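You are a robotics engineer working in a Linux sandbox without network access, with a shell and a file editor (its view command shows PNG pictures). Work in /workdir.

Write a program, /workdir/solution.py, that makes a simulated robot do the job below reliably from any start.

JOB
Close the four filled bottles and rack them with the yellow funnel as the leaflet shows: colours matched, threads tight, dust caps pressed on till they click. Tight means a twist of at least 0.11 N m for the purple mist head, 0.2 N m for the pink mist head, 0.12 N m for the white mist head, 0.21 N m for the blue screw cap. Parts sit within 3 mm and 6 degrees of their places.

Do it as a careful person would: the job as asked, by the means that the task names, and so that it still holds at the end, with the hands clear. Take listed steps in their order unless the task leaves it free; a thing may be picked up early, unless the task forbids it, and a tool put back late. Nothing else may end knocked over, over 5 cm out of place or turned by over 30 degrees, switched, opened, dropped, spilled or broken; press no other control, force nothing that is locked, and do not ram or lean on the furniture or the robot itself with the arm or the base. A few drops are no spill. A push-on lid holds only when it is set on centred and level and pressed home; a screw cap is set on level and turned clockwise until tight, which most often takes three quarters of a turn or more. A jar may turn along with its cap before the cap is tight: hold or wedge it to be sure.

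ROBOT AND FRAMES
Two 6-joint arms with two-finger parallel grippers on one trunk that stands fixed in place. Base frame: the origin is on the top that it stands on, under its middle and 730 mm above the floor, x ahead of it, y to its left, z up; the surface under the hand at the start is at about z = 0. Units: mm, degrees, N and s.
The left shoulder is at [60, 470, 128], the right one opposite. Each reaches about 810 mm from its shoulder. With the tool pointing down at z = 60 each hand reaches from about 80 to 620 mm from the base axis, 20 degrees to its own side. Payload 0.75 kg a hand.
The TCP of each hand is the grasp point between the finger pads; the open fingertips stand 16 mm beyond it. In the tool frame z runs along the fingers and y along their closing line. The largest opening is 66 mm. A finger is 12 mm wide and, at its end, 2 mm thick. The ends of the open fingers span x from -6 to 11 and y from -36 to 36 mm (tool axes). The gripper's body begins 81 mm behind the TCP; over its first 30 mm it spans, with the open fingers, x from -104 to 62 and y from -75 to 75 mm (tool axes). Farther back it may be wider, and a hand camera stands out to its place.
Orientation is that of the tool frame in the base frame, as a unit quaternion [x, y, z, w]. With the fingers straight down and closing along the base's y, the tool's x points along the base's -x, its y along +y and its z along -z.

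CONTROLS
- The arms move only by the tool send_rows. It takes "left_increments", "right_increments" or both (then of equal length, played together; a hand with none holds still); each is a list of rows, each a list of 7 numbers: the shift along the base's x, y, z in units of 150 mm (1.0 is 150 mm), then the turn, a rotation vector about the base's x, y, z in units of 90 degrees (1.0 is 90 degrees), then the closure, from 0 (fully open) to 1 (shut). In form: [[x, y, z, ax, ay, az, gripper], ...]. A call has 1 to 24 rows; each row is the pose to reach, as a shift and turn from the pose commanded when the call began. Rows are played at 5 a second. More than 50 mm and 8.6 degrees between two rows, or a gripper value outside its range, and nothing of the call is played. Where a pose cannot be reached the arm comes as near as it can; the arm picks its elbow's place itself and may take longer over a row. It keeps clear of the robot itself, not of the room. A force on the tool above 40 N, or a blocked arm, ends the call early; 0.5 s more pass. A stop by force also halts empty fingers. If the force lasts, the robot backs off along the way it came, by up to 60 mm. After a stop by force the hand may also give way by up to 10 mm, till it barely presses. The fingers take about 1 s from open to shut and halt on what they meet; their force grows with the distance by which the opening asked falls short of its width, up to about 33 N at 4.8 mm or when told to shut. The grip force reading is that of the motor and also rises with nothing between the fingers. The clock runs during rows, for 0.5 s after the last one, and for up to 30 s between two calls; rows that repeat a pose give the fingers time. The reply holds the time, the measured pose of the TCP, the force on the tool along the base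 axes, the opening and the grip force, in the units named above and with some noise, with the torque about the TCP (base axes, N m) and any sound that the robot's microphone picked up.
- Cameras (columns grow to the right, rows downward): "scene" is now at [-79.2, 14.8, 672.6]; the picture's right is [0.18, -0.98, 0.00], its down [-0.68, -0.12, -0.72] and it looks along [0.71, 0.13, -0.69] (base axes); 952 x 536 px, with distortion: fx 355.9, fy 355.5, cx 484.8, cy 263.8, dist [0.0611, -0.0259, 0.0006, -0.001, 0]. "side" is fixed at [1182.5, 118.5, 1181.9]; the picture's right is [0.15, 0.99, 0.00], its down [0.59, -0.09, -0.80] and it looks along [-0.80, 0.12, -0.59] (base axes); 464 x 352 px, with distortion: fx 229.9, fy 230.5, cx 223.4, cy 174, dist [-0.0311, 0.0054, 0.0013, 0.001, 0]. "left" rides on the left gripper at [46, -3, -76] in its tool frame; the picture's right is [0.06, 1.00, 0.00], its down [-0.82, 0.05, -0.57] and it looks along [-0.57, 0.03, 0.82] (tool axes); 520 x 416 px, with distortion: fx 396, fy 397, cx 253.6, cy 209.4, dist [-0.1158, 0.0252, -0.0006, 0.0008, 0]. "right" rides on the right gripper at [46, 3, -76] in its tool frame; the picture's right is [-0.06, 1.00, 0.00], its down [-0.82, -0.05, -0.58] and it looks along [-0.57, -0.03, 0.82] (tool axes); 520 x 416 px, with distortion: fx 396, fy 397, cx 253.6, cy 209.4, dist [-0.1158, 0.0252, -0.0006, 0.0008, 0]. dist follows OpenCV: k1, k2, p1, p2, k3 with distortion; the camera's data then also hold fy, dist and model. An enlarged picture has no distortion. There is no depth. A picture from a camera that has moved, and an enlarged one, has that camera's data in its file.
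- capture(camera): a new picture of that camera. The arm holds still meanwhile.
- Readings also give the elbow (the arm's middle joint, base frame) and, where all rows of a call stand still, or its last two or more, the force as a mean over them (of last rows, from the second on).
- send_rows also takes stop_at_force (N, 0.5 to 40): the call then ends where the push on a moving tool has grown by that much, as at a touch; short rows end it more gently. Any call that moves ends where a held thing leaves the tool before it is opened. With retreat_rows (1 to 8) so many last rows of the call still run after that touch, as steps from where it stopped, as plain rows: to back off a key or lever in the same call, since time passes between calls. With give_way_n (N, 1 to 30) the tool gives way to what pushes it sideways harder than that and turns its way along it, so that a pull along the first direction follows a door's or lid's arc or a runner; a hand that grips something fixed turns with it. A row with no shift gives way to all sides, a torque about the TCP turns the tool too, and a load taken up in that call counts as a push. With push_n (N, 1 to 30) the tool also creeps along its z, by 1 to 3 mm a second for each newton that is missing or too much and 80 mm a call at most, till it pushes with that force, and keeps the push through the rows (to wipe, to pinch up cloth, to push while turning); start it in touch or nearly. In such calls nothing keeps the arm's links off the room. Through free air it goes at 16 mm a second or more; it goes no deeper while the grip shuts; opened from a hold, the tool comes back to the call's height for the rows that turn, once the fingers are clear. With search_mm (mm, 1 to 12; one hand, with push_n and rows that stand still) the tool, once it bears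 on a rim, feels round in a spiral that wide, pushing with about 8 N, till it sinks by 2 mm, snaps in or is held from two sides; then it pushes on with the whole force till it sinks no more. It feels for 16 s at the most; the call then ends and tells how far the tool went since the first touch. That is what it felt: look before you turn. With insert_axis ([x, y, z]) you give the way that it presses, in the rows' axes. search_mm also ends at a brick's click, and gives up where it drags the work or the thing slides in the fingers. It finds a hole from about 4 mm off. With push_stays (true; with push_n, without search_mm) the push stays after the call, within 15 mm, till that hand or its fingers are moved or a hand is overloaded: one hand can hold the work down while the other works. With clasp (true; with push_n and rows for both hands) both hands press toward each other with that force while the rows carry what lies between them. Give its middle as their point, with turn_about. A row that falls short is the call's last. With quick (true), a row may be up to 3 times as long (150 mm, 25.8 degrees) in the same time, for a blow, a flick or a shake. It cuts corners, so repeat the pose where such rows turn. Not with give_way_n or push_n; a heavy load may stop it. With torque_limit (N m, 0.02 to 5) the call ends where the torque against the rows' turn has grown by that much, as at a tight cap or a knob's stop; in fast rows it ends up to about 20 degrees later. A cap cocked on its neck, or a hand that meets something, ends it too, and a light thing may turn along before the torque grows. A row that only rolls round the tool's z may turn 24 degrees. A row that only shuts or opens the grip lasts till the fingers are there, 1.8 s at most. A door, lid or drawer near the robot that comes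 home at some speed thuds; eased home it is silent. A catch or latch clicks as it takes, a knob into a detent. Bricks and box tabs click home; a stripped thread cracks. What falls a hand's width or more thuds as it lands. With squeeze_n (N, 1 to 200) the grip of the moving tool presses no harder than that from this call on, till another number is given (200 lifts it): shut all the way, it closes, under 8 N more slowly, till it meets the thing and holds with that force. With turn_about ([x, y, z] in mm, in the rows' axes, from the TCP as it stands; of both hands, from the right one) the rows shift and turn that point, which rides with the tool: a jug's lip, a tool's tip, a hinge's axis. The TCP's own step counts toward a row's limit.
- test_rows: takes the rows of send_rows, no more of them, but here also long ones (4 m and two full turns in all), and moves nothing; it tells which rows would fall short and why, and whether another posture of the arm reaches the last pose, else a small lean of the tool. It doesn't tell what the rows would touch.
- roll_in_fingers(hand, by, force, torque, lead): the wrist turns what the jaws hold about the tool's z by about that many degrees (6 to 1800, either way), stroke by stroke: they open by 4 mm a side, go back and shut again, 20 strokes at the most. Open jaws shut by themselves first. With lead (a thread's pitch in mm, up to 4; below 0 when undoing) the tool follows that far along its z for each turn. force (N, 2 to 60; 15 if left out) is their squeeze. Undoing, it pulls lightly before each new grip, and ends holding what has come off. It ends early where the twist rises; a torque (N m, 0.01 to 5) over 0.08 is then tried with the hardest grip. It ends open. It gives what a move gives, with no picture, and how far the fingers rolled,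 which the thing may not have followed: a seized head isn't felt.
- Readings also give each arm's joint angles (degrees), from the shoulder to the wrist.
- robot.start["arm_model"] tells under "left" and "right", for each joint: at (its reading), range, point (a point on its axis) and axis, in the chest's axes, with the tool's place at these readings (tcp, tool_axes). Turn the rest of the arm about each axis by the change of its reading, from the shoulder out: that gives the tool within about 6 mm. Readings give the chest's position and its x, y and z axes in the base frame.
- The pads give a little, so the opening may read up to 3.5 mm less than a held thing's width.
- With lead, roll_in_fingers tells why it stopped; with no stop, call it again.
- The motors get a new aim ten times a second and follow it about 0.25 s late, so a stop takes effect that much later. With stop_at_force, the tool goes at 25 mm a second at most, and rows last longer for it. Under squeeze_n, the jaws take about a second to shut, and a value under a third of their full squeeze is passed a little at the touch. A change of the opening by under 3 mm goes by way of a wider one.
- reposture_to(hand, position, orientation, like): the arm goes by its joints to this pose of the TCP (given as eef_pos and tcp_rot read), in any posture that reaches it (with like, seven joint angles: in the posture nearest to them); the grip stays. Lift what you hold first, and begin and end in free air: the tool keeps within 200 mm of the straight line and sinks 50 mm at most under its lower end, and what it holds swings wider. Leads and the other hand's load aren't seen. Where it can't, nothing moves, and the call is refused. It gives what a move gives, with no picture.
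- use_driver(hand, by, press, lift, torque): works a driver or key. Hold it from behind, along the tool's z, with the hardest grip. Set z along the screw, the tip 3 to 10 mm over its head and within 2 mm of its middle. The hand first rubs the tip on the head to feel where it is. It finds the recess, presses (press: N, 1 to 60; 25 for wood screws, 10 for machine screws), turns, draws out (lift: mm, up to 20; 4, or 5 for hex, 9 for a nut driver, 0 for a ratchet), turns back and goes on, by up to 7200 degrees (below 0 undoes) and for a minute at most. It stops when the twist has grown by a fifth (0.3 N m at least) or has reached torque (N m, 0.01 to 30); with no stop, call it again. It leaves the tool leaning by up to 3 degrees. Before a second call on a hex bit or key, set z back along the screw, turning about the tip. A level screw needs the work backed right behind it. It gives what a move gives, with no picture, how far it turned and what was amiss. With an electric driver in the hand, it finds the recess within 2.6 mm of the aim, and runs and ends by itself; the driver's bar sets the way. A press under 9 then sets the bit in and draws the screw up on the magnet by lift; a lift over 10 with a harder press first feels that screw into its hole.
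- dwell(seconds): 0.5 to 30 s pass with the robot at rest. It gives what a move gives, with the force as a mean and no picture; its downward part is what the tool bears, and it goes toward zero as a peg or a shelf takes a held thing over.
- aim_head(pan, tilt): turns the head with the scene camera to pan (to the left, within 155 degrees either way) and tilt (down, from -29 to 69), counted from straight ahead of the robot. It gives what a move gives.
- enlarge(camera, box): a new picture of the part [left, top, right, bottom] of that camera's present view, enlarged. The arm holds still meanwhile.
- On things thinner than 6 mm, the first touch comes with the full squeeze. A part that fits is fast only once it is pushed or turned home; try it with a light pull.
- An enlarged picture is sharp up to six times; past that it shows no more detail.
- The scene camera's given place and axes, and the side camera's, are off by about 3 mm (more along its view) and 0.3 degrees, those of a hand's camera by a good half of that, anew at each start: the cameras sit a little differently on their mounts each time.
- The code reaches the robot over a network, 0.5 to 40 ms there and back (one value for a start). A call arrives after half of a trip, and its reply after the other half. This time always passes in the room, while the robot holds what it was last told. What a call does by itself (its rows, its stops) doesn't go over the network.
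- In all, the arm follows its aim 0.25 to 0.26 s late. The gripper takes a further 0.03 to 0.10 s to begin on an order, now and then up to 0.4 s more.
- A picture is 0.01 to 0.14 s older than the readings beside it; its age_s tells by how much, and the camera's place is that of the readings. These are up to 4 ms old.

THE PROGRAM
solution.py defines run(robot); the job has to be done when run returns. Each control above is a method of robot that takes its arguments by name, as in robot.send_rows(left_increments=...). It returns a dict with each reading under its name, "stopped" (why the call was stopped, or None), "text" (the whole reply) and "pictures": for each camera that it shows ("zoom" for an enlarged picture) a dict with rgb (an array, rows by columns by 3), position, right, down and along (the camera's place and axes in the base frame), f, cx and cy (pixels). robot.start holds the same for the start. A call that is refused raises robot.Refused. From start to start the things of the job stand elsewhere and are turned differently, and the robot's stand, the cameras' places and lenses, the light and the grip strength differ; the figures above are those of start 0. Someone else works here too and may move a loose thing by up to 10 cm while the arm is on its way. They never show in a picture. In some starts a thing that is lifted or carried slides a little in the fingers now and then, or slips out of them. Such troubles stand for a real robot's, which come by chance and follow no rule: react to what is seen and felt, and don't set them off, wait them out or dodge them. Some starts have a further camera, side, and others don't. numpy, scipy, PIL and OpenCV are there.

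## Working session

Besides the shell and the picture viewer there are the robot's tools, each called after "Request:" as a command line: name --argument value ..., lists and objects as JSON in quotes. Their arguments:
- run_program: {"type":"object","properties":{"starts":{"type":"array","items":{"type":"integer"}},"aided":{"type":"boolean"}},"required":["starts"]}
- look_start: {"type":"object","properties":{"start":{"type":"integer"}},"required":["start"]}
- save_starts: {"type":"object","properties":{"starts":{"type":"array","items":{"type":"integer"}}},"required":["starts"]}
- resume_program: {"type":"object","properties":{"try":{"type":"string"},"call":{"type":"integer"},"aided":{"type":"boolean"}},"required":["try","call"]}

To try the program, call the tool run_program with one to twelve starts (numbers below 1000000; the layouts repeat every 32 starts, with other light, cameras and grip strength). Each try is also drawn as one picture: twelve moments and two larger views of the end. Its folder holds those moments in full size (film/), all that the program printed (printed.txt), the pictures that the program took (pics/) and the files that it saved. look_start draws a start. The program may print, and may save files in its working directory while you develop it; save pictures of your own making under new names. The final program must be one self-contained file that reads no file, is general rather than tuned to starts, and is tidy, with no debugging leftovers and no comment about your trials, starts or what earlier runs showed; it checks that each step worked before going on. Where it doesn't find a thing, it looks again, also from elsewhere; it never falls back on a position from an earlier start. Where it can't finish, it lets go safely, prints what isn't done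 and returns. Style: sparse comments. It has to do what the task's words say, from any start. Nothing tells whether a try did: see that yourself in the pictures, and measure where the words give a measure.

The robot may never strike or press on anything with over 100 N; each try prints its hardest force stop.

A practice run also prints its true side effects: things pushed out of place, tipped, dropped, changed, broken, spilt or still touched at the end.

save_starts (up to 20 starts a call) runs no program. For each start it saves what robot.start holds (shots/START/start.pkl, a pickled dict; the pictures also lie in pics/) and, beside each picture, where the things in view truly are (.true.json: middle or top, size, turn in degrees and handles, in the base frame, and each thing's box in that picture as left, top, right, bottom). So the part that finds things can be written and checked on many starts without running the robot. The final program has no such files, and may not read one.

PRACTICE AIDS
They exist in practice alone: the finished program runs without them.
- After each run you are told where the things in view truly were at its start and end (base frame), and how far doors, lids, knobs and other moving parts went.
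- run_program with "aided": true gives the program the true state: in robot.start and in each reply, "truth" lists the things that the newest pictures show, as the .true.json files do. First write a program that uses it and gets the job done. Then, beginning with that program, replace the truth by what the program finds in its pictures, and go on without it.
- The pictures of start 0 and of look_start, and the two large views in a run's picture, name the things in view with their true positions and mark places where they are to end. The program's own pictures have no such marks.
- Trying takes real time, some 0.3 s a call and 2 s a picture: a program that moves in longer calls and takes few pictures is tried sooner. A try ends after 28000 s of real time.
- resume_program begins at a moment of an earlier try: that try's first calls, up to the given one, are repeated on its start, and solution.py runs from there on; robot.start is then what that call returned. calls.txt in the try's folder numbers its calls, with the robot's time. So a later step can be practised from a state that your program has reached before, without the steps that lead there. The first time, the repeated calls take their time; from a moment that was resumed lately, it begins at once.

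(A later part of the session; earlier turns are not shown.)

Request:
run_program --starts '[5,6,10,16,21,30]'

```text
start 5: the program ran to its end; ended at 160 s after 144 calls; force stops 0; side effects: none; picture: runs/007_start5/film.png
truly, at the start (base frame, mm): yellow funnel middle [479.0, -184.0, 30.0], turned 12.0 degrees; purple-banded bottle middle [476.0, 68.0, 46.0], turned 157.0 degrees; pink-banded bottle middle [500.0, -81.0, 46.0], turned -158.0 degrees; white-banded bottle middle [306.0, 66.0, 55.0], turned -143.0 degrees; refill bottle middle [334.0, -170.0, 78.0], turned -103.0 degrees; purple mist head middle [405.0, -195.0, 74.0], turned -90.0 degrees; purple dust cap middle [367.0, -267.0, 19.0], turned 0.0 degrees; pink mist head middle [405.0, -250.0, 74.0], turned -90.0 degrees; white mist head middle [405.0, -140.0, 74.0], turned -90.0 degrees; white dust cap middle [333.0, -319.0, 19.0], turned -6.0 degrees; blue screw cap middle [436.0, -359.0, 13.0], turned -175.0 degrees; green spray button middle [330.0, 370.0, 109.0], slid to -0.0 (shut 0.0, open 5.0); green spray head middle [330.0, 370.0, 77.0], turned -120.0 degrees; lab beaker middle [480.0, 520.0, 48.0], turned -160.0 degrees; purple spray button middle [339.0, -473.0, 107.0], slid to -0.0 (shut 0.0, open 5.0); green-topped spray bottle middle [330.0, 370.0, 47.0], turned -120.0 degrees
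truly, at the end (base frame, mm): yellow funnel middle [479.0, -184.0, 30.0], turned 12.0 degrees; purple-banded bottle middle [476.0, 68.0, 46.0], turned 157.0 degrees; pink-banded bottle middle [500.0, -81.0, 46.0], turned -158.0 degrees; white-banded bottle middle [306.0, 66.0, 55.0], turned -143.0 degrees; refill bottle middle [334.0, -170.0, 78.0], turned -103.0 degrees; purple mist head middle [405.0, -195.0, 74.0], turned -90.0 degrees; purple dust cap middle [367.0, -267.0, 19.0], turned 0.0 degrees; pink mist head middle [405.0, -250.0, 74.0], turned -90.0 degrees; white mist head middle [405.0, -140.0, 74.0], turned -90.0 degrees; white dust cap middle [333.0, -319.0, 19.0], turned -6.0 degrees; blue screw cap middle [436.0, -359.0, 13.0], turned -175.0 degrees; pink spray button middle [282.0, -482.0, 107.0], slid to -0.0 (shut 0.0, open 5.0); purple spray button middle [339.0, -473.0, 107.0], slid to -0.0 (shut 0.0, open 5.0); flip lid of the solution bottle middle [444.0, -489.0, 163.0], turned to -0.0 degrees (shut 0.0, open 150.0); white spray button middle [212.0, -455.0, 109.0], slid to -0.0 (shut 0.0, open 5.0); pink spray head middle [282.0, -482.0, 75.0], turned -140.0 degrees
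truly, parts that move: green spray button slides from 0 (shut) to 5 (open) mm: -0 at the start, -0 to -0 on the way, -0 at the end; purple spray button slides from 0 (shut) to 5 (open) mm: -0 at the start, -0 to -0 on the way, -0 at the end; blue spray button slides from 0 (shut) to 5 (open) mm: -0 at the start, -0 to -0 on the way, -0 at the end; pink spray button slides from 0 (shut) to 5 (open) mm: -0 at the start, -0 to -0 on the way, -0 at the end; flip lid of the solution bottle turns from 0 (shut) to 150 (open) degrees: -0 at the start, -0 to -0 on the way, -0 at the end; white spray button slides from 0 (shut) to 5 (open) mm: -0 at the start, -0 to -0 on the way, -0 at the end
 0.36  0.06  0.31 -1.45  0.29 -4.57 -0.    0.02  0.05  0.05] [ 0.71  0.81 -2.35] [-0.08 -0.03 -0.02] [ 2.34 -0.7   0.5 ] [-0.07 -0.12] [-0.2  -0.22]
left None e [-1.5   0.09 -6.66] [ 1.4  -1.01  3.84] [-1.   -1.11 -5.46] fit (np.int64(350), np.int64(424)) pred [ 0.19 -1.35 -0.9 ] [-0.32  0.93  0.53] 1.9
left None e [ 0.23  0.52 -2.86] [-0.27 -0.47 -0.59] [-0.18  0.23 -0.3 ] fit (np.int64(247), np.int64(274)) pred [-0.32 -0.54 -0.08] [-0.01 -0.03  0.12] 1.3
left None e [ 0.93 -0.56 -0.74] [ 0.61 -0.06  0.08] [-0.79 -0.26  0.91] fit (np.int64(341), np.int64(408)) pred [-0.3  -0.53 -0.48] [ 0.04 -0.05  0.05] 1.3
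left None e [-1.54  0.28  2.56] [ 1.15 -0.15 -4.2 ] [0.38 0.18 5.22] fit (np.int64(266), np.int64(295)) pred [-0.24  0.39 -0.36] [-0.08  0.08 -0.01] 1.4
left None e [-0.01  1.2  -9.56] [ 1.02 -2.07  0.09] [-0.07  0.71  0.31] fit (np.int64(137), np.int64(215)) pred [-0.32 -0.47  0.33] [-0.15  0.05 -0.04] 1.8
left None e [ 0.06 -0.42  6.39] [ 0.39 -0.88 -2.91] [-0.58  0.44  2.08] fit (np.int64(386), np.int64(457)) pred [-0.02  0.26 -0.24] [ 0.01 -0.08  0.08] 1.5
left None e [-0.68  2.3  -3.86] [ 0.09  0.12 -0.58] [ 1.38 -1.38 -0.78] fit (np.int64(305), np.int64(338)) pred [-0.05 -0.53  0.21] [ 0.07 -0.01 -0.11] 1.4
left None e [-0.36  0.14  5.01] [-1.47  0.02 -0.67] [-1.08  0.01 -1.97] fit (np.int64(284), np.int64(338)) pred [ 0.01 -0.29 -0.04] [ 0.02 -0.06  0.04] 1.5
left None e [ 2.78 -1.06 -3.17] [-0.25 -0.59 -3.27] [-0.45  0.03 -0.66] fit (np.int64(205), np.int64(244)) pred [-0.72 -1.03  0.03] [ 0.19 -0.01  0.11] 1.4
left None e [-1.47  1.79 -0.18] [-0.64 -0.46 -0.01] [ 1.27 -0.17 -0.02] fit (np.int64(123), np.int64(146)) pred [ 0.27 -0.4  -0.07] [-0.09  0.07 -0.09] 1.6
left None e [-0.79 -0.31  0.51] [ 0.71 -0.7   0.37] [-1.98  0.86 -4.12] fit (np.int64(299), np.int64(353)) pred [ 0.06 -0.16  0.07] [-0.01 -0.08  0.02] 1.6
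left None e [-2.56  0.17  2.09] [-0.59  0.14  0.4 ] [0.4  1.13 1.7 ] fit (np.int64(274), np.int64(311)) pred [-0.46  0.14 -0.27] [-0.04  0.02 -0.  ] 1.4
left None e [ 0.86  0.11 -2.6 ] [ 0.64 -0.43 -3.92] [ 0.05 -0.51 -0.14] fit (np.int64(177), np.int64(207)) pred [-0.06  0.26 -0.22] [ 0.07  0.1  -0.04] 1.4
left None e [ 0.53 -0.55 -1.38] [ 0.56  0.14 -0.11] [ 0.14 -0.2   4.95] fit (np.int64(254), np.int64(328)) pred [-0.45  0.12 -0.11] [ 0.07 -0.09 -0.  ] 1.4
[ 0.15  0.23 -0.57 -1.06  0.28 -0.72 -0.01  0.02 -0.16 -0.01] [ 0.09 -0.26  1.37] [-0.01  0.01  0.  ] [ 0.84 -0.41 -0.06] [0.03 0.08] [-0.26 -0.25]
-1.0
-1.0
-1.0
-1.0
-1.0

start 6: the program ran to its end; ended at 158 s after 144 calls; force stops 0; side effects: none; picture: runs/007_start6/film.png
truly, at the start (base frame, mm): yellow funnel middle [313.0, -423.0, 30.0], turned 13.0 degrees; purple-banded bottle middle [498.0, -335.0, 46.0], turned -135.0 degrees; pink-banded bottle middle [486.0, -180.0, 46.0], turned 154.0 degrees; white-banded bottle middle [191.0, 56.0, 47.0], turned -35.0 degrees; refill bottle middle [495.0, -8.0, 70.0], turned -81.0 degrees; purple mist head middle [405.0, -245.0, 74.0], turned -90.0 degrees; purple dust cap middle [326.0, -172.0, 19.0], turned -21.0 degrees; pink mist head middle [405.0, -300.0, 74.0], turned -90.0 degrees; pink dust cap middle [270.0, -405.0, 10.0], turned 90.0 degrees; white mist head middle [405.0, -190.0, 74.0], turned -90.0 degrees; white dust cap middle [346.0, 0.0, 19.0], turned -159.0 degrees; blue screw cap middle [454.0, -430.0, 8.0], turned -67.0 degrees; flip lid of the solution bottle middle [444.0, -539.0, 163.0], turned to -0.0 degrees (shut 0.0, open 150.0); purple spray button middle [339.0, -523.0, 107.0], slid to -0.0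 (shut 0.0, open 5.0); teal cap middle [444.0, -539.0, 153.0], turned 160.0 degrees; pink spray button middle [282.0, -532.0, 107.0], slid to -0.0 (shut 0.0, open 5.0)
truly, at the end (base frame, mm): yellow funnel middle [313.0, -423.0, 30.0], turned 13.0 degrees; purple-banded bottle middle [498.0, -335.0, 46.0], turned -135.0 degrees; pink-banded bottle middle [486.0, -180.0, 46.0], turned 154.0 degrees; white-banded bottle middle [191.0, 56.0, 47.0], turned -35.0 degrees; refill bottle middle [495.0, -8.0, 70.0], turned -81.0 degrees; purple mist head middle [405.0, -245.0, 74.0], turned -90.0 degrees; purple dust cap middle [326.0, -172.0, 19.0], turned -21.0 degrees; pink mist head middle [405.0, -300.0, 74.0], turned -90.0 degrees; pink dust cap middle [270.0, -405.0, 10.0], turned 90.0 degrees; white mist head middle [405.0, -190.0, 74.0], turned -90.0 degrees; white dust cap middle [346.0, 0.0, 19.0], turned -159.0 degrees; blue screw cap middle [454.0, -430.0, 8.0], turned -67.0 degrees; pink spray button middle [282.0, -532.0, 107.0], slid to -0.0 (shut 0.0, open 5.0); white spray button middle [212.0, -505.0, 109.0], slid to -0.0 (shut 0.0, open 5.0); purple spray button middle [339.0, -523.0, 107.0], slid to -0.0 (shut 0.0, open 5.0); flip lid of the solution bottle middle [444.0, -539.0, 163.0], turned to -0.0 degrees (shut 0.0, open 150.0)
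truly, parts that move: flip lid of the solution bottle turns from 0 (shut) to 150 (open) degrees: -0 at the start, -0 to -0 on the way, -0 at the end; purple spray button slides from 0 (shut) to 5 (open) mm: -0 at the start, -0 to -0 on the way, -0 at the end; pink spray button slides from 0 (shut) to 5 (open) mm: -0 at the start, -0 to -0 on the way, -0 at the end; green spray button slides from 0 (shut) to 5 (open) mm: -0 at the start, -0 to -0 on the way, -0 at the end; white spray button slides from 0 (shut) to 5 (open) mm: -0 at the start, -0 to -0 on the way, -0 at the end; blue spray button slides from 0 (shut) to 5 (open) mm: -0 at the start, -0 to -0 on the way, -0 at the end
) pred [ 0.01 -0.06  0.29] [-0.04 -0.01 -0.03] 1.4
[-0.78  0.04 -0.04  2.05 -0.85  0.75 -0.01 -0.06 -0.06  0.01] [ 0.09 -0.91  0.72] [0.05 0.05 0.02] [-6.   -3.68  0.01] [0.17 0.11] [-0.2  -0.23]
left None e [ 1.72 -2.61 -6.67] [ 0.12 -0.21 -1.17] [-0.28  1.99  0.03] fit (np.int64(222), np.int64(225)) pred [ 1.78 -1.53 -3.3 ] [2.37 0.03 0.7 ] 1.9
left None e [-1.35  2.57 -1.35] [ 0.3  -3.8   1.31] [-0.7   2.11  0.88] fit (np.int64(331), np.int64(349)) pred [-0.45 -0.86  0.18] [-0.07  0.03  0.05] 1.4
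left None e [-0.35  0.99  0.7 ] [ 0.28 -1.37 -1.82] [-0.83  1.42 -2.34] fit (np.int64(242), np.int64(247)) pred [0.51 0.72 0.53] [-0.02 -0.11 -0.  ] 1.3
left None e [ 0.97 -0.67  1.16] [ 0.95 -1.37 -0.29] [-0.82  1.53 -0.61] fit (np.int64(378), np.int64(411)) pred [-0.56 -0.5   0.36] [0.09 0.01 0.1 ] 1.3
left None e [ 0.98 -0.58 -3.22] [ 0.89 -2.49 -4.19] [1.44 1.7  0.88] fit (np.int64(349), np.int64(407)) pred [-0.22  0.02  0.36] [ 0.07 -0.15  0.15] 1.3
left None e [-0.55 -2.1   4.26] [ 4.94  3.29 -0.57] [ 3.36  2.3  -0.04] fit (np.int64(317), np.int64(331)) pred [-0.25 -0.09  0.  ] [0.05 0.02 0.05] 1.9
left None e [ 3.54  6.55 -1.22] [-0.39 -0.37 -0.73] [ 0.11  0.55 -1.11] fit (np.int64(368), np.int64(389)) pred [-0.35 -0.07  0.58] [-0.04 -0.   -0.04] 1.3
left None e [ 1.12 -0.29  6.52] [-0.27 -0.3  -3.79] [-1.18  1.16  2.23] fit (np.int64(429), np.int64(451)) pred [ 0.   -0.14 -0.25] [-0.04  0.05 -0.05] 1.3
left None e [-0.62  0.92 -9.61] [ 1.93 -2.28 -1.79] [-0.14 -3.12 -2.95] fit (np.int64(349), np.int64(369)) pred [ 0.12 -0.29 -0.09] [0.08 0.08 0.12] 1.3
left None e [-1.12  0.17  6.32] [ 0.53 -1.32 -2.96] [ 0.92 -0.81 -3.17] fit (np.int64(302), np.int64(306)) pred [-0.03  0.24 -0.18] [-0.02  0.   -0.12] 1.5
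left None e [0.78 0.64 2.19] [-0.2   0.14  0.89] [ 0.1  -0.36 -1.69] fit (np.int64(321), np.int64(333)) pred [-0.17  0.04 -0.08] [-0.02  0.01 -0.02] 1.3
left None e [ 0.57  0.96 -6.03] [ 0.48 -1.34  1.13] [ 1.1  -0.53 -7.01] fit (np.int64(301), np.int64(320)) pred [ 0.01 -0.16  0.15] [0.01 0.02 0.01] 1.4
left None e [-0.38  0.55 -1.74] [ 0.29 -1.17 -0.06] [-0.83 -1.77  0.57] fit (np.int64(328), np.int64(345)) pred [-0.    0.24  0.12] [0.02 0.05 0.01] 1.4
left None e [-0.85 -1.75  1.39] [ 0.56 -0.55 -0.04] [ 0.86 -0.06  0.39] fit (np.int64(317), np.int64(321)) pred [-0.12 -0.05  0.16] [0.04 0.02 0.03] 1.4
[-0.44  0.08  0.28  1.28  1.5  -1.76 -0.01 -0.16  0.17  0.22] [-0.15  0.06 -0.1 ] [ 0.04  0.02 -0.01] [ 3.47 -3.69  0.49] [-0.02 -0.07] [-0.16 -0.05]

start 10: the program ran to its end; ended at 161 s after 144 calls; force stops 0; side effects: none; picture: runs/007_start10/film.png
truly, at the start (base frame, mm): yellow funnel middle [471.0, -113.0, 30.0], turned -57.0 degrees; purple-banded bottle middle [500.0, 11.0, 46.0], turned 128.0 degrees; pink-banded bottle middle [298.0, -60.0, 54.0], turned 68.0 degrees; white-banded bottle middle [494.0, -227.0, 47.0], turned -122.0 degrees; refill bottle middle [167.0, 113.0, 70.0], turned -19.0 degrees; purple mist head middle [405.0, -195.0, 74.0], turned -90.0 degrees; purple dust cap middle [372.0, -307.0, 19.0], turned -26.0 degrees; pink mist head middle [405.0, -250.0, 74.0], turned -90.0 degrees; pink dust cap middle [322.0, -214.0, 19.0], turned -46.0 degrees; white mist head middle [405.0, -140.0, 74.0], turned -90.0 degrees; white dust cap middle [267.0, -151.0, 10.0], turned -88.0 degrees; blue screw cap middle [361.0, -355.0, 16.0], turned -139.0 degrees; green spray button middle [330.0, 370.0, 109.0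], slid to -0.0 (shut 0.0, open 5.0); green spray head middle [330.0, 370.0, 77.0], turned -120.0 degrees; lab beaker middle [480.0, 520.0, 48.0], turned -160.0 degrees; green-topped spray bottle middle [330.0, 370.0, 47.0], turned -120.0 degrees
truly, at the end (base frame, mm): yellow funnel middle [471.0, -113.0, 30.0], turned -57.0 degrees; purple-banded bottle middle [500.0, 11.0, 46.0], turned 128.0 degrees; pink-banded bottle middle [298.0, -60.0, 54.0], turned 68.0 degrees; white-banded bottle middle [494.0, -227.0, 47.0], turned -122.0 degrees; refill bottle middle [167.0, 113.0, 70.0], turned -19.0 degrees; purple mist head middle [405.0, -195.0, 74.0], turned -90.0 degrees; purple dust cap middle [372.0, -307.0, 19.0], turned -26.0 degrees; pink mist head middle [405.0, -250.0, 74.0], turned -90.0 degrees; pink dust cap middle [322.0, -214.0, 19.0], turned -46.0 degrees; white mist head middle [405.0, -140.0, 74.0], turned -90.0 degrees; white dust cap middle [267.0, -151.0, 10.0], turned -88.0 degrees; blue screw cap middle [361.0, -355.0, 16.0], turned -139.0 degrees; pink spray button middle [282.0, -481.0, 107.0], slid to -0.0 (shut 0.0, open 5.0); purple spray button middle [339.0, -473.0, 107.0], slid to -0.0 (shut 0.0, open 5.0); white spray button middle [213.0, -455.0, 109.0], slid to -0.0 (shut 0.0, open 5.0); flip lid of the solution bottle middle [444.0, -488.0, 163.0], turned to -0.0 degrees (shut 0.0, open 150.0)
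truly, parts that move: green spray button slides from 0 (shut) to 5 (open) mm: -0 at the start, -0 to -0 on the way, -0 at the end; blue spray button slides from 0 (shut) to 5 (open) mm: -0 at the start, -0 to -0 on the way, -0 at the end; pink spray button slides from 0 (shut) to 5 (open) mm: -0 at the start, -0 to -0 on the way, -0 at the end; purple spray button slides from 0 (shut) to 5 (open) mm: -0 at the start, -0 to -0 on the way, -0 at the end; flip lid of the solution bottle turns from 0 (shut) to 150 (open) degrees: -0 at the start, -0 to -0 on the way, -0 at the end; white spray button slides from 0 (shut) to 5 (open) mm: -0 at the start, -0 to -0 on the way, -0 at the end
0.04 -0.22] [ 0.1   0.01 -0.04] 1.9
[-0.53 -0.09 -0.08  0.91 -3.71  0.98 -0.01  0.05  0.   -0.23] [-0.63 -0.47 -0.27] [-0.02 -0.15  0.01] [-17.76  -4.25  -0.13] [0.07 0.2 ] [-0.39 -0.39]
left None e [ 3.18 -1.79 -5.27] [-1.02  0.11 -2.27] [-1.62 -0.09 -1.57] fit (np.int64(293), np.int64(311)) pred [-2.88 -3.9   7.78] [-3.04  3.86  4.44] 1.7
left None e [-3.05 -0.37 -2.7 ] [ 1.3  -1.44 -5.69] [-0.54 -0.9   0.18] fit (np.int64(144), np.int64(179)) pred [-0.56 -0.63  0.74] [0.13 0.34 0.29] 1.3
left None e [-1.38 -0.62  6.83] [ 1.08 -0.57 -0.4 ] [-0.51  0.75  2.55] fit (np.int64(421), np.int64(465)) pred [-0.78 -1.83  0.11] [-0.06  0.09  0.29] 1.4
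left None e [2.66 2.46 1.21] [-1.57  0.66  0.56] [ 0.32 -1.17 -2.94] fit (np.int64(274), np.int64(319)) pred [-0.68 -0.13 -0.83] [-0.09  0.13 -0.02] 1.5
left None e [-3.9  -1.81  5.19] [-0.64 -1.3  -5.27] [-0.01  0.25  2.24] fit (np.int64(207), np.int64(217)) pred [-1.   -0.38 -0.05] [0.04 0.15 0.19] 1.3
left None e [ 2.23  1.57 -0.08] [ 0.24  0.65 -0.14] [1.49 0.29 1.52] fit (np.int64(371), np.int64(439)) pred [-0.85 -0.32 -0.28] [-0.03 -0.02  0.09] 1.4
left None e [ 2.82 -2.33 -1.46] [-0.34 -0.49 -3.75] [0.99 0.53 1.84] fit (np.int64(340), np.int64(404)) pred [-0.01  0.09 -0.08] [-0.13 -0.11 -0.04] 1.4
left None e [-4.85  1.52  0.71] [-0.64  0.69  0.44] [-0.57 -1.12 -0.29] fit (np.int64(118), np.int64(154)) pred [-0.02  0.01 -0.19] [ 0.15  0.07 -0.02] 1.4
left None e [ 2.73 -1.38  0.1 ] [-0.69 -0.03  0.63] [-1.   -0.64 -0.21] fit (np.int64(288), np.int64(317)) pred [-0.04 -0.03 -0.14] [0.   0.03 0.01] 1.4
left None e [-0.91  3.19  1.93] [ 0.65 -0.97 -1.31] [-1.43  1.27 -2.72] fit (np.int64(256), np.int64(280)) pred [-0.08 -0.03 -0.46] [-0.02  0.07  0.04] 1.5
left None e [-2.53  3.61 -2.91] [ 0.29 -1.59 -0.28] [-1.81 -1.3   1.75] fit (np.int64(337), np.int64(377)) pred [-0.27 -0.48  0.04] [ 0.1  -0.01 -0.16] 1.4
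left None e [ 0.28 -1.44  6.63] [ 0.55  0.95 -4.6 ] [1.22 1.42 3.85] fit (np.int64(413), np.int64(454)) pred [-0.12 -0.22 -0.15] [ 0.05  0.03 -0.09] 1.5
left None e [ 0.44  0.09 -8.04] [ 0.67 -1.45 -2.72] [ 0.99 -1.27 -2.76] fit (np.int64(289), np.int64(307)) pred [-0.1   0.19  0.06] [-0.04  0.01 -0.06] 1.5
left None e [-0.51 -0.67 -1.39] [ 1.78  0.35 -4.82] [-0.72  0.41  1.88] fit (np.int64(283), np.int64(325)) pred [-0.24  0.02 -0.23] [-0.01 -0.09  0.07] 1.3
[ 1.   -0.08 -0.46 -3.8  -1.51 -3.68 -0.02 -0.12 -0.08 -0.05] [-2.37  0.92  0.93] [ 0.16 -0.14 -0.02] [-9.86  0.13 -0.66] [-0.07  0.27] [-0.49 -0.2 ]

start 16: the program ran to its end; ended at 157 s after 144 calls; force stops 0; side effects: none; picture: runs/007_start16/film.png
truly, at the start (base frame, mm): yellow funnel middle [380.0, -446.0, 30.0], turned 57.0 degrees; purple-banded bottle middle [495.0, -215.0, 46.0], turned -89.0 degrees; pink-banded bottle middle [496.0, -160.0, 46.0], turned 108.0 degrees; white-banded bottle middle [239.0, 17.0, 47.0], turned -121.0 degrees; refill bottle middle [337.0, -15.0, 78.0], turned -109.0 degrees; purple mist head middle [405.0, -245.0, 74.0], turned -90.0 degrees; pink mist head middle [405.0, -300.0, 74.0], turned -90.0 degrees; white mist head middle [405.0, -190.0, 74.0], turned -90.0 degrees; white dust cap middle [368.0, -358.0, 19.0], turned -12.0 degrees; blue screw cap middle [260.0, 112.0, 8.0], turned -129.0 degrees; flip lid of the solution bottle middle [444.0, -539.0, 163.0], turned to -0.0 degrees (shut 0.0, open 150.0); teal cap middle [444.0, -539.0, 153.0], turned 160.0 degrees; purple spray button middle [339.0, -523.0, 107.0], slid to -0.0 (shut 0.0, open 5.0); purple spray head middle [339.0, -523.0, 75.0], turned -30.0 degrees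; green spray button middle [330.0, 320.0, 109.0], slid to -0.0 (shut 0.0, open 5.0); pink spray button middle [282.0, -532.0, 107.0], slid to -0.0 (shut 0.0, open 5.0)
truly, at the end (base frame, mm): yellow funnel middle [380.0, -446.0, 30.0], turned 57.0 degrees; purple-banded bottle middle [495.0, -215.0, 46.0], turned -89.0 degrees; pink-banded bottle middle [496.0, -160.0, 46.0], turned 108.0 degrees; white-banded bottle middle [239.0, 17.0, 47.0], turned -121.0 degrees; refill bottle middle [337.0, -15.0, 78.0], turned -109.0 degrees; purple mist head middle [405.0, -245.0, 74.0], turned -90.0 degrees; purple dust cap middle [419.0, -25.0, 19.0], turned 170.0 degrees; pink mist head middle [405.0, -300.0, 74.0], turned -90.0 degrees; pink dust cap middle [353.0, -173.0, 19.0], turned 54.0 degrees; white mist head middle [405.0, -190.0, 74.0], turned -90.0 degrees; white dust cap middle [368.0, -358.0, 19.0], turned -12.0 degrees; blue screw cap middle [260.0, 112.0, 8.0], turned -129.0 degrees; pink spray button middle [282.0, -532.0, 107.0], slid to -0.0 (shut 0.0, open 5.0); white spray button middle [212.0, -505.0, 109.0], slid to -0.0 (shut 0.0, open 5.0); purple spray button middle [339.0, -523.0, 107.0], slid to -0.0 (shut 0.0, open 5.0); flip lid of the solution bottle middle [444.0, -539.0, 163.0], turned to -0.0 degrees (shut 0.0, open 150.0)
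truly, parts that move: flip lid of the solution bottle turns from 0 (shut) to 150 (open) degrees: -0 at the start, -0 to -0 on the way, -0 at the end; purple spray button slides from 0 (shut) to 5 (open) mm: -0 at the start, -0 to -0 on the way, -0 at the end; green spray button slides from 0 (shut) to 5 (open) mm: -0 at the start, -0 to -0 on the way, -0 at the end; pink spray button slides from 0 (shut) to 5 (open) mm: -0 at the start, -0 to -0 on the way, -0 at the end; blue spray button slides from 0 (shut) to 5 (open) mm: -0 at the start, -0 to -0 on the way, -0 at the end; white spray button slides from 0 (shut) to 5 (open) mm: -0 at the start, -0 to -0 on the way, -0 at the end
0.19 -0.44] [-0.01 -0.    0.02] 1.6
[ 0.3   0.16  0.22 -1.22  0.2  -0.38 -0.01  0.03 -0.16 -0.25] [-1.3   0.54 -0.51] [-0.09 -0.14 -0.01] [ 3.12  1.39 -0.11] [-0.1  -0.14] [-0.25 -0.29]
left None e [-2.55 -1.83 -9.19] [ 0.55 -0.53  0.01] [-2.05  2.57 -6.29] fit (np.int64(81), np.int64(92)) pred [6.99 4.17 1.97] [ 1.79  1.06 -1.04] 2.1
left None e [ 3.14 -1.12  5.4 ] [ 0.47 -0.11 -0.1 ] [-2.04  0.97  0.55] fit (np.int64(276), np.int64(286)) pred [3.37 0.93 4.05] [-0.07  0.82 -0.38] 1.4
left None e [-2.45  2.08 -1.2 ] [ 0.16 -2.24 -0.74] [1.   0.95 1.31] fit (np.int64(308), np.int64(339)) pred [ 0.83 -0.17 -0.04] [-0.08 -0.04  0.04] 1.4
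left None e [-2.89  1.94  1.04] [ 0.99 -1.09 -0.05] [ 0.55  1.58 -1.39] fit (np.int64(233), np.int64(247)) pred [-0.28  0.76 -0.  ] [ 0.01 -0.01 -0.02] 1.9
left None e [ 2.25 -2.56  0.3 ] [ 1.53 -0.89  0.34] [-0.47 -0.19 -1.78] fit (np.int64(392), np.int64(431)) pred [ 0.39 -0.06  0.15] [-0.13  0.06  0.12] 1.4
left None e [-0.9   4.76 -4.08] [ 1.19 -0.65  0.44] [ 0.87 -2.58 -4.08] fit (np.int64(333), np.int64(399)) pred [ 0.02  0.21 -0.04] [ 0.01 -0.04 -0.04] 1.3
left None e [ 0.89 -3.6   5.8 ] [-1.71  1.07  1.35] [-1.78 -0.9  -1.56] fit (np.int64(299), np.int64(319)) pred [-0.04  0.12  0.04] [-0.02 -0.03 -0.04] 1.4
left None e [-0.26  5.44  1.53] [0.25 1.76 0.13] [ 2.17 -1.04  0.44] fit (np.int64(341), np.int64(387)) pred [-0.63  0.02  0.52] [-0.12 -0.01  0.04] 1.4
left None e [-0.29 -1.34  6.15] [ 0.62 -0.08 -3.58] [0.76 1.1  2.82] fit (np.int64(407), np.int64(454)) pred [0.08 0.09 0.02] [-0.15  0.02 -0.09] 1.5
left None e [-0.18  0.25 -9.4 ] [ 0.87 -2.81 -4.39] [-0.23  1.98 -3.12] fit (np.int64(335), np.int64(365)) pred [-0.02  0.02 -0.2 ] [ 0.04  0.02 -0.02] 1.5
left None e [-3.47  0.21 10.79] [ 1.69 -1.3   1.8 ] [-0.94  1.11 -0.91] fit (np.int64(298), np.int64(310)) pred [-0.08  0.13 -0.11] [ 0.04 -0.06 -0.03] 1.4
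left None e [-0.68 -0.92  2.29] [ 0.44  2.34 -3.09] [ 0.93 -0.67 -1.17] fit (np.int64(308), np.int64(329)) pred [-0.06  0.11 -0.05] [-0.07 -0.02 -0.02] 1.4
left None e [ 3.55 -0.94 -2.45] [-0.64 -1.01 -4.7 ] [ 0.27 -2.31 -4.55] fit (np.int64(270), np.int64(318)) pred [-0.07  0.29 -0.14] [-0.04 -0.06 -0.03] 1.4
left None e [ 0.46 -1.58 -4.59] [ 2.   -0.55  0.77] [-1.59  1.46  0.24] fit (np.int64(315), np.int64(336)) pred [-0.23  0.13  0.2 ] [ 0.04 -0.01  0.06] 1.4
[ 0.38  0.04  0.05 -0.73  1.69  1.41 -0.01 -0.02  0.01 -0.04] [-0.14 -0.52 -0.96] [-0.07 -0.04  0.01] [ 6.58 -0.07  0.12] [-0.08 -0.03] [-0.06 -0.14]

start 21: the program ran to its end; ended at 161 s after 144 calls; force stops 0; side effects: none; picture: runs/007_start21/film.png
truly, at the start (base frame, mm): yellow funnel middle [463.0, -301.0, 30.0], turned 69.0 degrees; purple-banded bottle middle [234.0, 187.0, 46.0], turned 13.0 degrees; pink-banded bottle middle [401.0, 65.0, 54.0], turned -73.0 degrees; white-banded bottle middle [319.0, 13.0, 55.0], turned 161.0 degrees; refill bottle middle [401.0, -6.0, 78.0], turned -114.0 degrees; purple mist head middle [405.0, -195.0, 74.0], turned -90.0 degrees; purple dust cap middle [356.0, -168.0, 19.0], turned -147.0 degrees; pink mist head middle [405.0, -250.0, 74.0], turned -90.0 degrees; pink dust cap middle [296.0, -161.0, 19.0], turned 65.0 degrees; white mist head middle [405.0, -140.0, 74.0], turned -90.0 degrees; white dust cap middle [383.0, -383.0, 11.0], turned 54.0 degrees; blue screw cap middle [194.0, -350.0, 8.0], turned 28.0 degrees; green spray button middle [330.0, 370.0, 109.0], slid to -0.0 (shut 0.0, open 5.0); green spray head middle [330.0, 370.0, 77.0], turned -120.0 degrees; lab beaker middle [480.0, 520.0, 48.0], turned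 -160.0 degrees; green-topped spray bottle middle [330.0, 370.0, 47.0], turned -120.0 degrees
truly, at the end (base frame, mm): yellow funnel middle [463.0, -301.0, 30.0], turned 69.0 degrees; purple-banded bottle middle [234.0, 187.0, 46.0], turned 13.0 degrees; pink-banded bottle middle [401.0, 65.0, 54.0], turned -73.0 degrees; white-banded bottle middle [319.0, 13.0, 55.0], turned 161.0 degrees; refill bottle middle [401.0, -6.0, 78.0], turned -114.0 degrees; purple mist head middle [405.0, -195.0, 74.0], turned -90.0 degrees; purple dust cap middle [356.0, -168.0, 19.0], turned -147.0 degrees; pink mist head middle [405.0, -250.0, 74.0], turned -90.0 degrees; pink dust cap middle [296.0, -161.0, 19.0], turned 65.0 degrees; white mist head middle [405.0, -140.0, 74.0], turned -90.0 degrees; white dust cap middle [383.0, -383.0, 11.0], turned 54.0 degrees; blue screw cap middle [194.0, -350.0, 8.0], turned 28.0 degrees; pink spray button middle [282.0, -482.0, 107.0], slid to -0.0 (shut 0.0, open 5.0); purple spray button middle [339.0, -473.0, 107.0], slid to -0.0 (shut 0.0, open 5.0); flip lid of the solution bottle middle [444.0, -489.0, 163.0], turned to -0.0 degrees (shut 0.0, open 150.0); white spray button middle [212.0, -455.0, 109.0], slid to -0.0 (shut 0.0, open 5.0)
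truly, parts that move: green spray button slides from 0 (shut) to 5 (open) mm: -0 at the start, -0 to -0 on the way, -0 at the end; blue spray button slides from 0 (shut) to 5 (open) mm: -0 at the start, -0 to -0 on the way, -0 at the end; pink spray button slides from 0 (shut) to 5 (open) mm: -0 at the start, -0 to -0 on the way, -0 at the end; purple spray button slides from 0 (shut) to 5 (open) mm: -0 at the start, -0 to -0 on the way, -0 at the end; flip lid of the solution bottle turns from 0 (shut) to 150 (open) degrees: -0 at the start, -0 to -0 on the way, -0 at the end; white spray button slides from 0 (shut) to 5 (open) mm: -0 at the start, -0 to -0 on the way, -0 at the end
 0.06 -0.09] [-0.02 -0.05 -0.07] 1.9
[-1.42  0.36 -0.05  4.92 -0.24 -3.44 -0.01  0.16 -0.11 -0.25] [ 0.78  0.97 -2.58] [-0.22 -0.06 -0.02] [-1.42 -5.41  0.99] [ 0.26 -0.14] [-0.26 -0.14]
left None e [ 0.55  1.9  -5.92] [-1.15 -0.5   0.48] [ 1.45 -0.4  -2.12] fit (np.int64(245), np.int64(273)) pred [-3.31 -5.79 -2.44] [ 0.21 -1.37 -4.81] 2.0
left None e [ 1.96 -1.31 -2.78] [-0.55  0.24 -0.47] [-1.46 -0.25 -0.87] fit (np.int64(381), np.int64(410)) pred [-0.34  1.58  1.39] [-0.08 -0.44  0.11] 2.2
left None e [-3.36 -0.    3.35] [ 1.57 -0.19 -0.35] [-0.87 -1.78 -1.01] fit (np.int64(256), np.int64(287)) pred [-0.03  0.07  0.21] [-0.16  0.08  0.04] 1.4
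left None e [2.45 0.19 3.88] [-0.72  0.44 -1.03] [0.02 1.53 0.67] fit (np.int64(316), np.int64(359)) pred [-0.16 -0.92 -0.3 ] [0.13 0.01 0.12] 1.4
left None e [ 0.6  -0.01 -1.97] [ 0.25  0.3  -4.77] [0.77 0.72 2.75] fit (np.int64(126), np.int64(185)) pred [-0.27 -0.75  0.1 ] [-0.24  0.02 -0.1 ] 1.9
left None e [ 2.47  1.81 -1.17] [-1.52  0.35 -0.94] [-0.25 -0.85  1.4 ] fit (np.int64(298), np.int64(339)) pred [-0.2   0.43 -0.4 ] [-0.2  -0.07  0.05] 1.7
left None e [-2.01 -3.29 -4.36] [ 0.45 -0.96 -0.65] [0.05 0.53 0.75] fit (np.int64(191), np.int64(214)) pred [-0.36  0.23 -0.5 ] [-0.01  0.02  0.08] 1.4
left None e [1.21 3.06 4.18] [-0.69 -0.27 -1.53] [-0.29  0.66 -0.8 ] fit (np.int64(278), np.int64(327)) pred [-0.19 -0.32  0.58] [-0.09 -0.13 -0.02] 1.5
left None e [-1.52  0.06  4.97] [ 0.57 -0.21 -0.82] [-0.83  0.8  -1.55] fit (np.int64(373), np.int64(436)) pred [-0.11 -0.43  0.87] [ 0.17 -0.15  0.02] 1.5
left None e [ 0.83 -0.53 -2.07] [ 0.39  0.63 -0.15] [ 0.22 -1.93  1.63] fit (np.int64(335), np.int64(389)) pred [-0.14 -0.1   0.22] [ 0.1  -0.03 -0.01] 1.4
left None e [ 0.51 -1.64  7.19] [-1.11  1.12 -3.75] [-1.13  0.86  3.45] fit (np.int64(396), np.int64(466)) pred [-0.15 -0.28  0.31] [ 0.08  0.01 -0.08] 1.4
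left None e [  0.37   0.94 -13.55] [ 2.63  0.23 -1.2 ] [-0.6   0.45  0.01] fit (np.int64(341), np.int64(371)) pred [-0.1  -0.1   0.02] [-0.01  0.08 -0.01] 1.4
left None e [ 0.23 -2.31  8.74] [-2.15 -0.5  -4.66] [0.22 0.88 1.68] fit (np.int64(286), np.int64(310)) pred [-0.5  -0.17 -0.13] [ 0.01 -0.02  0.01] 1.5
left None e [-0.08  2.03  0.15] [ 0.43  0.34 -0.48] [ 0.81 -1.27 -0.16] fit (np.int64(165), np.int64(208)) pred [-0.02  0.   -0.13] [ 0.02 -0.03 -0.  ] 1.5
[-0.4   0.14  0.2   0.78 -1.87  4.12 -0.   -0.03 -0.07 -0.09] [-0.16 -1.08  0.25] [0.2  0.04 0.03] [-5.58 -0.22  0.09] [ 0.25 -0.27] [-0.12 -0.07]

start 30: the program ran to its end; ended at 157 s after 144 calls; force stops 0; side effects: none; picture: runs/007_start30/film.png
truly, at the start (base frame, mm): yellow funnel middle [498.0, -261.0, 30.0], turned -78.0 degrees; purple-banded bottle middle [494.0, -174.0, 46.0], turned 178.0 degrees; pink-banded bottle middle [180.0, 122.0, 46.0], turned 109.0 degrees; white-banded bottle middle [499.0, 39.0, 47.0], turned 135.0 degrees; refill bottle middle [367.0, 7.0, 78.0], turned 140.0 degrees; purple mist head middle [405.0, -195.0, 74.0], turned -90.0 degrees; pink mist head middle [405.0, -250.0, 74.0], turned -90.0 degrees; pink dust cap middle [350.0, -214.0, 19.0], turned -40.0 degrees; white mist head middle [405.0, -140.0, 74.0], turned -90.0 degrees; blue screw cap middle [235.0, 114.0, 8.0], turned -75.0 degrees; flip lid of the solution bottle middle [444.0, -489.0, 163.0], turned to -0.0 degrees (shut 0.0, open 150.0); teal cap middle [444.0, -489.0, 153.0], turned 160.0 degrees; purple spray button middle [339.0, -473.0, 107.0], slid to -0.0 (shut 0.0, open 5.0); pink spray button middle [282.0, -482.0, 107.0], slid to -0.0 (shut 0.0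, open 5.0); purple spray head middle [339.0, -473.0, 75.0], turned -30.0 degrees; pink spray head middle [282.0, -482.0, 75.0], turned -140.0 degrees
truly, at the end (base frame, mm): yellow funnel middle [498.0, -261.0, 30.0], turned -78.0 degrees; purple-banded bottle middle [494.0, -174.0, 46.0], turned 178.0 degrees; pink-banded bottle middle [180.0, 122.0, 46.0], turned 109.0 degrees; white-banded bottle middle [499.0, 39.0, 47.0], turned 135.0 degrees; refill bottle middle [367.0, 7.0, 78.0], turned 140.0 degrees; purple mist head middle [405.0, -195.0, 74.0], turned -90.0 degrees; purple dust cap middle [278.0, -334.0, 10.0], turned -89.0 degrees; pink mist head middle [405.0, -250.0, 74.0], turned -90.0 degrees; pink dust cap middle [350.0, -214.0, 19.0], turned -40.0 degrees; white mist head middle [405.0, -140.0, 74.0], turned -90.0 degrees; white dust cap middle [346.0, -135.0, 19.0], turned -10.0 degrees; blue screw cap middle [235.0, 114.0, 8.0], turned -75.0 degrees; pink spray button middle [282.0, -482.0, 107.0], slid to -0.0 (shut 0.0, open 5.0); purple spray button middle [339.0, -473.0, 107.0], slid to -0.0 (shut 0.0, open 5.0); white spray button middle [212.0, -455.0, 109.0], slid to -0.0 (shut 0.0, open 5.0); flip lid of the solution bottle middle [444.0, -489.0, 163.0], turned to -0.0 degrees (shut 0.0, open 150.0)
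truly, parts that move: flip lid of the solution bottle turns from 0 (shut) to 150 (open) degrees: -0 at the start, -0 to -0 on the way, -0 at the end; purple spray button slides from 0 (shut) to 5 (open) mm: -0 at the start, -0 to -0 on the way, -0 at the end; pink spray button slides from 0 (shut) to 5 (open) mm: -0 at the start, -0 to -0 on the way, -0 at the end; green spray button slides from 0 (shut) to 5 (open) mm: -0 at the start, -0 to -0 on the way, -0 at the end; blue spray button slides from 0 (shut) to 5 (open) mm: -0 at the start, -0 to -0 on the way, -0 at the end; white spray button slides from 0 (shut) to 5 (open) mm: -0 at the start, -0 to -0 on the way, -0 at the end
 [ 0.26  0.13 -0.13] [-0.03 -0.03  0.01] 1.6
[ 0.1  -0.36  0.63 -0.96  3.2  -4.49 -0.01  0.15 -0.22 -0.47] [-1.48  0.21  0.59] [-0.11 -0.07 -0.02] [15.14  1.04  0.28] [-0.13  0.15] [-0.31 -0.25]
left None e [-1.24 -0.97 -9.89] [ 0.66  1.43 -2.29] [ 0.26 -1.77 -1.69] fit (np.int64(85), np.int64(99)) pred [2.26 1.31 1.28] [-0.39 -0.1   0.11] 1.6
left None e [-0.79  0.36 -1.49] [ 0.72 -1.63 -0.47] [-0.4   2.26  0.61] fit (np.int64(413), np.int64(439)) pred [1.38 0.31 0.4 ] [-0.07  0.01  0.  ] 1.6
left None e [ 1.4  -0.85  1.31] [-0.4  -0.68 -5.82] [-1.01  0.83 -1.63] fit (np.int64(244), np.int64(265)) pred [-0.77 -0.32 -0.54] [ 0.19 -0.08 -0.17] 1.4
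left None e [ 1.5  -0.82 -2.93] [-0.41 -0.7  -0.34] [-1.7   0.39  0.75] fit (np.int64(375), np.int64(400)) pred [-0.03 -1.09  0.34] [ 0.06 -0.02  0.02] 1.4
left None e [ 1.93 -0.79  5.61] [-1.    0.34 -0.15] [1.11 1.62 0.18] fit (np.int64(352), np.int64(377)) pred [-0.01  0.16  0.92] [-0.19 -0.04  0.05] 1.3
left None e [-3.13 -0.61 -1.11] [ 1.07 -0.44 -1.12] [ 0.47 -0.52 -0.62] fit (np.int64(195), np.int64(216)) pred [-1.07  0.06  0.1 ] [-0.19 -0.1   0.03] 1.3
left None e [0.22 2.51 7.97] [-0.5  -0.53 -3.14] [0.31 0.67 1.86] fit (np.int64(314), np.int64(330)) pred [ 0.13  0.29 -0.33] [0.02 0.13 0.05] 2.3
left None e [ 0.31 -0.34 -1.72] [ 0.04 -0.8   2.89] [-1.19  0.18 -2.4 ] fit (np.int64(402), np.int64(433)) pred [ 0.55 -0.23  0.73] [-0.09 -0.05 -0.  ] 1.4
left None e [-1.32 -0.47 -0.11] [ 0.57  0.92 -1.42] [-1.82  0.02 -0.71] fit (np.int64(365), np.int64(385)) pred [ 0.09 -0.28 -0.13] [-0.01 -0.   -0.04] 1.9
left None e [0.86 1.8  4.88] [ 0.65  0.08 -4.46] [-0.05 -0.38  5.  ] fit (np.int64(414), np.int64(453)) pred [-0.02 -0.22 -0.11] [ 0.06 -0.01  0.05] 1.4
left None e [  0.01   0.83 -11.16] [ 0.91 -1.73  0.76] [ 0.32 -0.13  0.54] fit (np.int64(351), np.int64(374)) pred [0.12 0.09 0.38] [ 0.04 -0.02 -0.  ] 1.3
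left None e [ 0.46 -1.73  4.6 ] [ 0.33 -0.33 -0.91] [ 0.11 -0.33 -2.32] fit (np.int64(285), np.int64(310)) pred [-0.21  0.11  0.05] [-0.05  0.03  0.  ] 1.3
left None e [ 0.61  0.45 -4.03] [-0.29 -0.56 -3.23] [ 0.81 -1.33  1.69] fit (np.int64(190), np.int64(227)) pred [-0.15 -0.06 -0.19] [-0.02 -0.03 -0.1 ] 1.4
left None e [1.4  1.06 1.31] [0.09 0.85 2.21] [-0.41  1.65  1.61] fit (np.int64(279), np.int64(325)) pred [-0.22  0.14  0.33] [-0.04 -0.05  0.08] 1.4
[-0.01 -0.64  0.64  0.15 -0.64 -0.19  0.02  0.04  0.07  0.07] [-0.09  0.35 -0.46] [ 0.1   0.08 -0.01] [ 1.78 -0.17  0.49] [-0.03  0.19] [-0.14 -0.03]
```

```bash
cd /workdir; cut -c1-200 runs/007_start5/printed.txt
```

```text
[np.float64(1.0), np.float64(0.8660130718954249)] [ 210.24 -142.26   -0.  ] [ 365.11 -142.6    -0.  ]
right None e [-0.36  0.44 -4.37] [-0.06  0.84 -0.17] [ 0.94 -1.46  1.53] fit (np.int64(230), np.int64(276)) pred [ 4.5  -3.79  0.54] [-1.02 -0.65  4.98] 2.8
right None e [ 0.57 -0.35  1.5 ] [0.41 0.65 1.12] [-0.49  0.15 -1.24] fit (np.int64(312), np.int64(334)) pred [-0.16 -0.19  0.61] [-0.14 -0.31  0.09] 1.4
right None e [ 0.48  1.01 -0.43] [ 0.11 -0.79  0.77] [0.04 0.91 0.98] fit (np.int64(367), np.int64(395)) pred [0.06 1.13 0.03] [0.14 0.05 0.09] 1.4
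right None e [ 1.1   0.64 -2.69] [0.55 0.96 0.23] [0.72 0.14 0.37] fit (np.int64(320), np.int64(372)) pred [-0.61 -0.2   0.46] [ 0.04 -0.05 -0.01] 1.4
right None e [-0.28 -1.68  1.35] [-2.11 -0.17 -0.38] [1.17 0.46 0.06] fit (np.int64(299), np.int64(354)) pred [-0.6  -0.14  0.43] [ 0.02 -0.05 -0.08] 1.6
right None e [-1.66 -0.93 -4.39] [ 0.45  0.6  -0.53] [ 1.54  1.   -2.65] fit (np.int64(197), np.int64(218)) pred [ 0.17 -0.28  0.03] [-0.03  0.07  0.08] 1.8
right None e [0.5  0.82 1.26] [ 0.37 -0.7   0.68] [-0.42  0.3   0.56] fit (np.int64(146), np.int64(166)) pred [-0.38 -0.51 -0.12] [-0.01 -0.   -0.  ] 1.5
right None e [ 0.14 -0.31  7.69] [-0.97  0.22  0.73] [ 0.51 -0.69 -2.62] fit (np.int64(241), np.int64(267)) pred [ 0.06 -0.83  0.13] [-0.   -0.05  0.02] 1.4
right None e [-0.77 -0.95 -7.11] [-0.37  1.72  0.14] [ 1.72  1.01 -0.97] fit (np.int64(153), np.int64(165)) pred [ 0.05  0.08 -0.1 ] [-0.05 -0.08 -0.07] 1.3
right None e [ 0.05 -0.6   6.98] [-0.02 -1.13 -0.7 ] [ 0.32  0.77 -0.48] fit (np.int64(335), np.int64(372)) pred [-0.1  -0.24  0.11] [-0.01 -0.   -0.04] 1.9
right None e [-1.6   0.55 -1.97] [1.19 1.37 1.43] [-0.8  -0.43  0.15] fit (np.int64(207), np.int64(227)) pred [0.12 0.29 0.35] [-0.06 -0.06  0.  ] 1.3
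right None e [-0.64  0.62 -0.32] [0.54 0.78 0.39] [ 0.26 -0.3   0.83] fit (np.int64(250), np.int64(286)) pred [-0.11  0.   -0.04] [ 0.02 -0.02  0.12] 1.3
right None e [0.53 0.53 2.1 ] [-0.62 -0.03  0.18] [ 1.27 -0.74 -3.05] fit (np.int64(230), np.int64(269)) pred [-0.13  0.08  0.09] [0.05 0.06 0.04] 1.3
right None e [ 0.32 -0.03  1.31] [-0.39  1.3   1.82] [-0.41 -0.83 -2.04] fit (np.int64(307), np.int64(331)) pred [-0.21 -0.01  0.29] [-0.01 -0.11  0.06] 1.8
right None e [-0.48  1.39 -2.47] [0.38 0.18 1.26] [0.67 0.17 0.26] fit (np.int64(213), np.int64(232)) pred [-0.04 -0.1  -0.1 ] [-0.02  0.    0.03] 1.6
right None e [0.92 0.22 0.71] [ 0.56  0.82 -0.56] [-0.95 -1.28  0.6 ] fit (np.int64(306), np.int64(346)) pred [ 0.19  0.27 -0.21] [ 0.06 -0.02  0.1 ] 1.7
right None e [-0.64 -0.05 -1.64] [ 0.22 -1.15 -0.36] [-0.37  0.16 -0.16] fit (np.int64(257), np.int64(272)) pred [ 0.03 -0.02 -0.05] [-0.09  0.05 -0.06] 2.5
right None e [ 1.05 -2.04  5.71] [-0.32  0.68 -2.7 ] [-1.32  0.37  1.56] fit (np.int64(271), np.int64(303)) pred [-0.31 -0.46 -0.16] [ 0.01 -0.1  -0.01] 1.7
right None e [ 0.15  1.16 -4.63] [ 1.64  0.62 -0.88] [-0.63 -0.38  1.02] fit (np.int64(223), np.int64(240)) pred [ 0.12 -0.1  -0.22] [-0.01 -0.05 -0.05] 1.5
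right None e [ 0.15 -1.24  2.43] [-0.15  1.35 -0.67] [ 0.63 -0.96 -0.16] fit (np.int64(173), np.int64(186)) pred [-0.12  0.06  0.04] [0.03 0.   0.01] 1.3
[ 0.36  0.06  0.31 -1.45  0.29 -4.57 -0.    0.02  0.05  0.05] [ 0.71  0.81 -2.35] [-0.08 -0.03 -0.02] [ 2.34 -0.7   0.5 ] [-0.07 -0.12] [-0.2  -0.22]
left None e [-1.5   0.09 -6.66] [ 1.4  -1.01  3.84] [-1.   -1.11 -5.46] fit (np.int64(350), np.int64(424)) pred [ 0.19 -1.35 -0.9 ] [-0.32  0.93  0.53] 1.9
left None e [ 0.23  0.52 -2.86] [-0.27 -0.47 -0.59] [-0.18  0.23 -0.3 ] fit (np.int64(247), np.int64(274)) pred [-0.32 -0.54 -0.08] [-0.01 -0.03  0.12] 1.3
left None e [ 0.93 -0.56 -0.74] [ 0.61 -0.06  0.08] [-0.79 -0.26  0.91] fit (np.int64(341), np.int64(408)) pred [-0.3  -0.53 -0.48] [ 0.04 -0.05  0.05] 1.3
left None e [-1.54  0.28  2.56] [ 1.15 -0.15 -4.2 ] [0.38 0.18 5.22] fit (np.int64(266), np.int64(295)) pred [-0.24  0.39 -0.36] [-0.08  0.08 -0.01] 1.4
left None e [-0.01  1.2  -9.56] [ 1.02 -2.07  0.09] [-0.07  0.71  0.31] fit (np.int64(137), np.int64(215)) pred [-0.32 -0.47  0.33] [-0.15  0.05 -0.04] 1.8
left None e [ 0.06 -0.42  6.39] [ 0.39 -0.88 -2.91] [-0.58  0.44  2.08] fit (np.int64(386), np.int64(457)) pred [-0.02  0.26 -0.24] [ 0.01 -0.08  0.08] 1.5
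left None e [-0.68  2.3  -3.86] [ 0.09  0.12 -0.58] [ 1.38 -1.38 -0.78] fit (np.int64(305), np.int64(338)) pred [-0.05 -0.53  0.21] [ 0.07 -0.01 -0.11] 1.4
left None e [-0.36  0.14  5.01] [-1.47  0.02 -0.67] [-1.08  0.01 -1.97] fit (np.int64(284), np.int64(338)) pred [ 0.01 -0.29 -0.04] [ 0.02 -0.06  0.04] 1.5
left None e [ 2.78 -1.06 -3.17] [-0.25 -0.59 -3.27] [-0.45  0.03 -0.66] fit (np.int64(205), np.int64(244)) pred [-0.72 -1.03  0.03] [ 0.19 -0.01  0.11] 1.4
left None e [-1.47  1.79 -0.18] [-0.64 -0.46 -0.01] [ 1.27 -0.17 -0.02] fit (np.int64(123), np.int64(146)) pred [ 0.27 -0.4  -0.07] [-0.09  0.07 -0.09] 1.6
left None e [-0.79 -0.31  0.51] [ 0.71 -0.7   0.37] [-1.98  0.86 -4.12] fit (np.int64(299), np.int64(353)) pred [ 0.06 -0.16  0.07] [-0.01 -0.08  0.02] 1.6
left None e [-2.56  0.17  2.09] [-0.59  0.14  0.4 ] [0.4  1.13 1.7 ] fit (np.int64(274), np.int64(311)) pred [-0.46  0.14 -0.27] [-0.04  0.02 -0.  ] 1.4
left None e [ 0.86  0.11 -2.6 ] [ 0.64 -0.43 -3.92] [ 0.05 -0.51 -0.14] fit (np.int64(177), np.int64(207)) pred [-0.06  0.26 -0.22] [ 0.07  0.1  -0.04] 1.4
left None e [ 0.53 -0.55 -1.38] [ 0.56  0.14 -0.11] [ 0.14 -0.2   4.95] fit (np.int64(254), np.int64(328)) pred [-0.45  0.12 -0.11] [ 0.07 -0.09 -0.  ] 1.4
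[ 0.15  0.23 -0.57 -1.06  0.28 -0.72 -0.01  0.02 -0.16 -0.01] [ 0.09 -0.26  1.37] [-0.01  0.01  0.  ] [ 0.84 -0.41 -0.06] [0.03 0.08] [-0.26 -0.25]
-1.0
-1.0
-1.0
-1.0
-1.0
```

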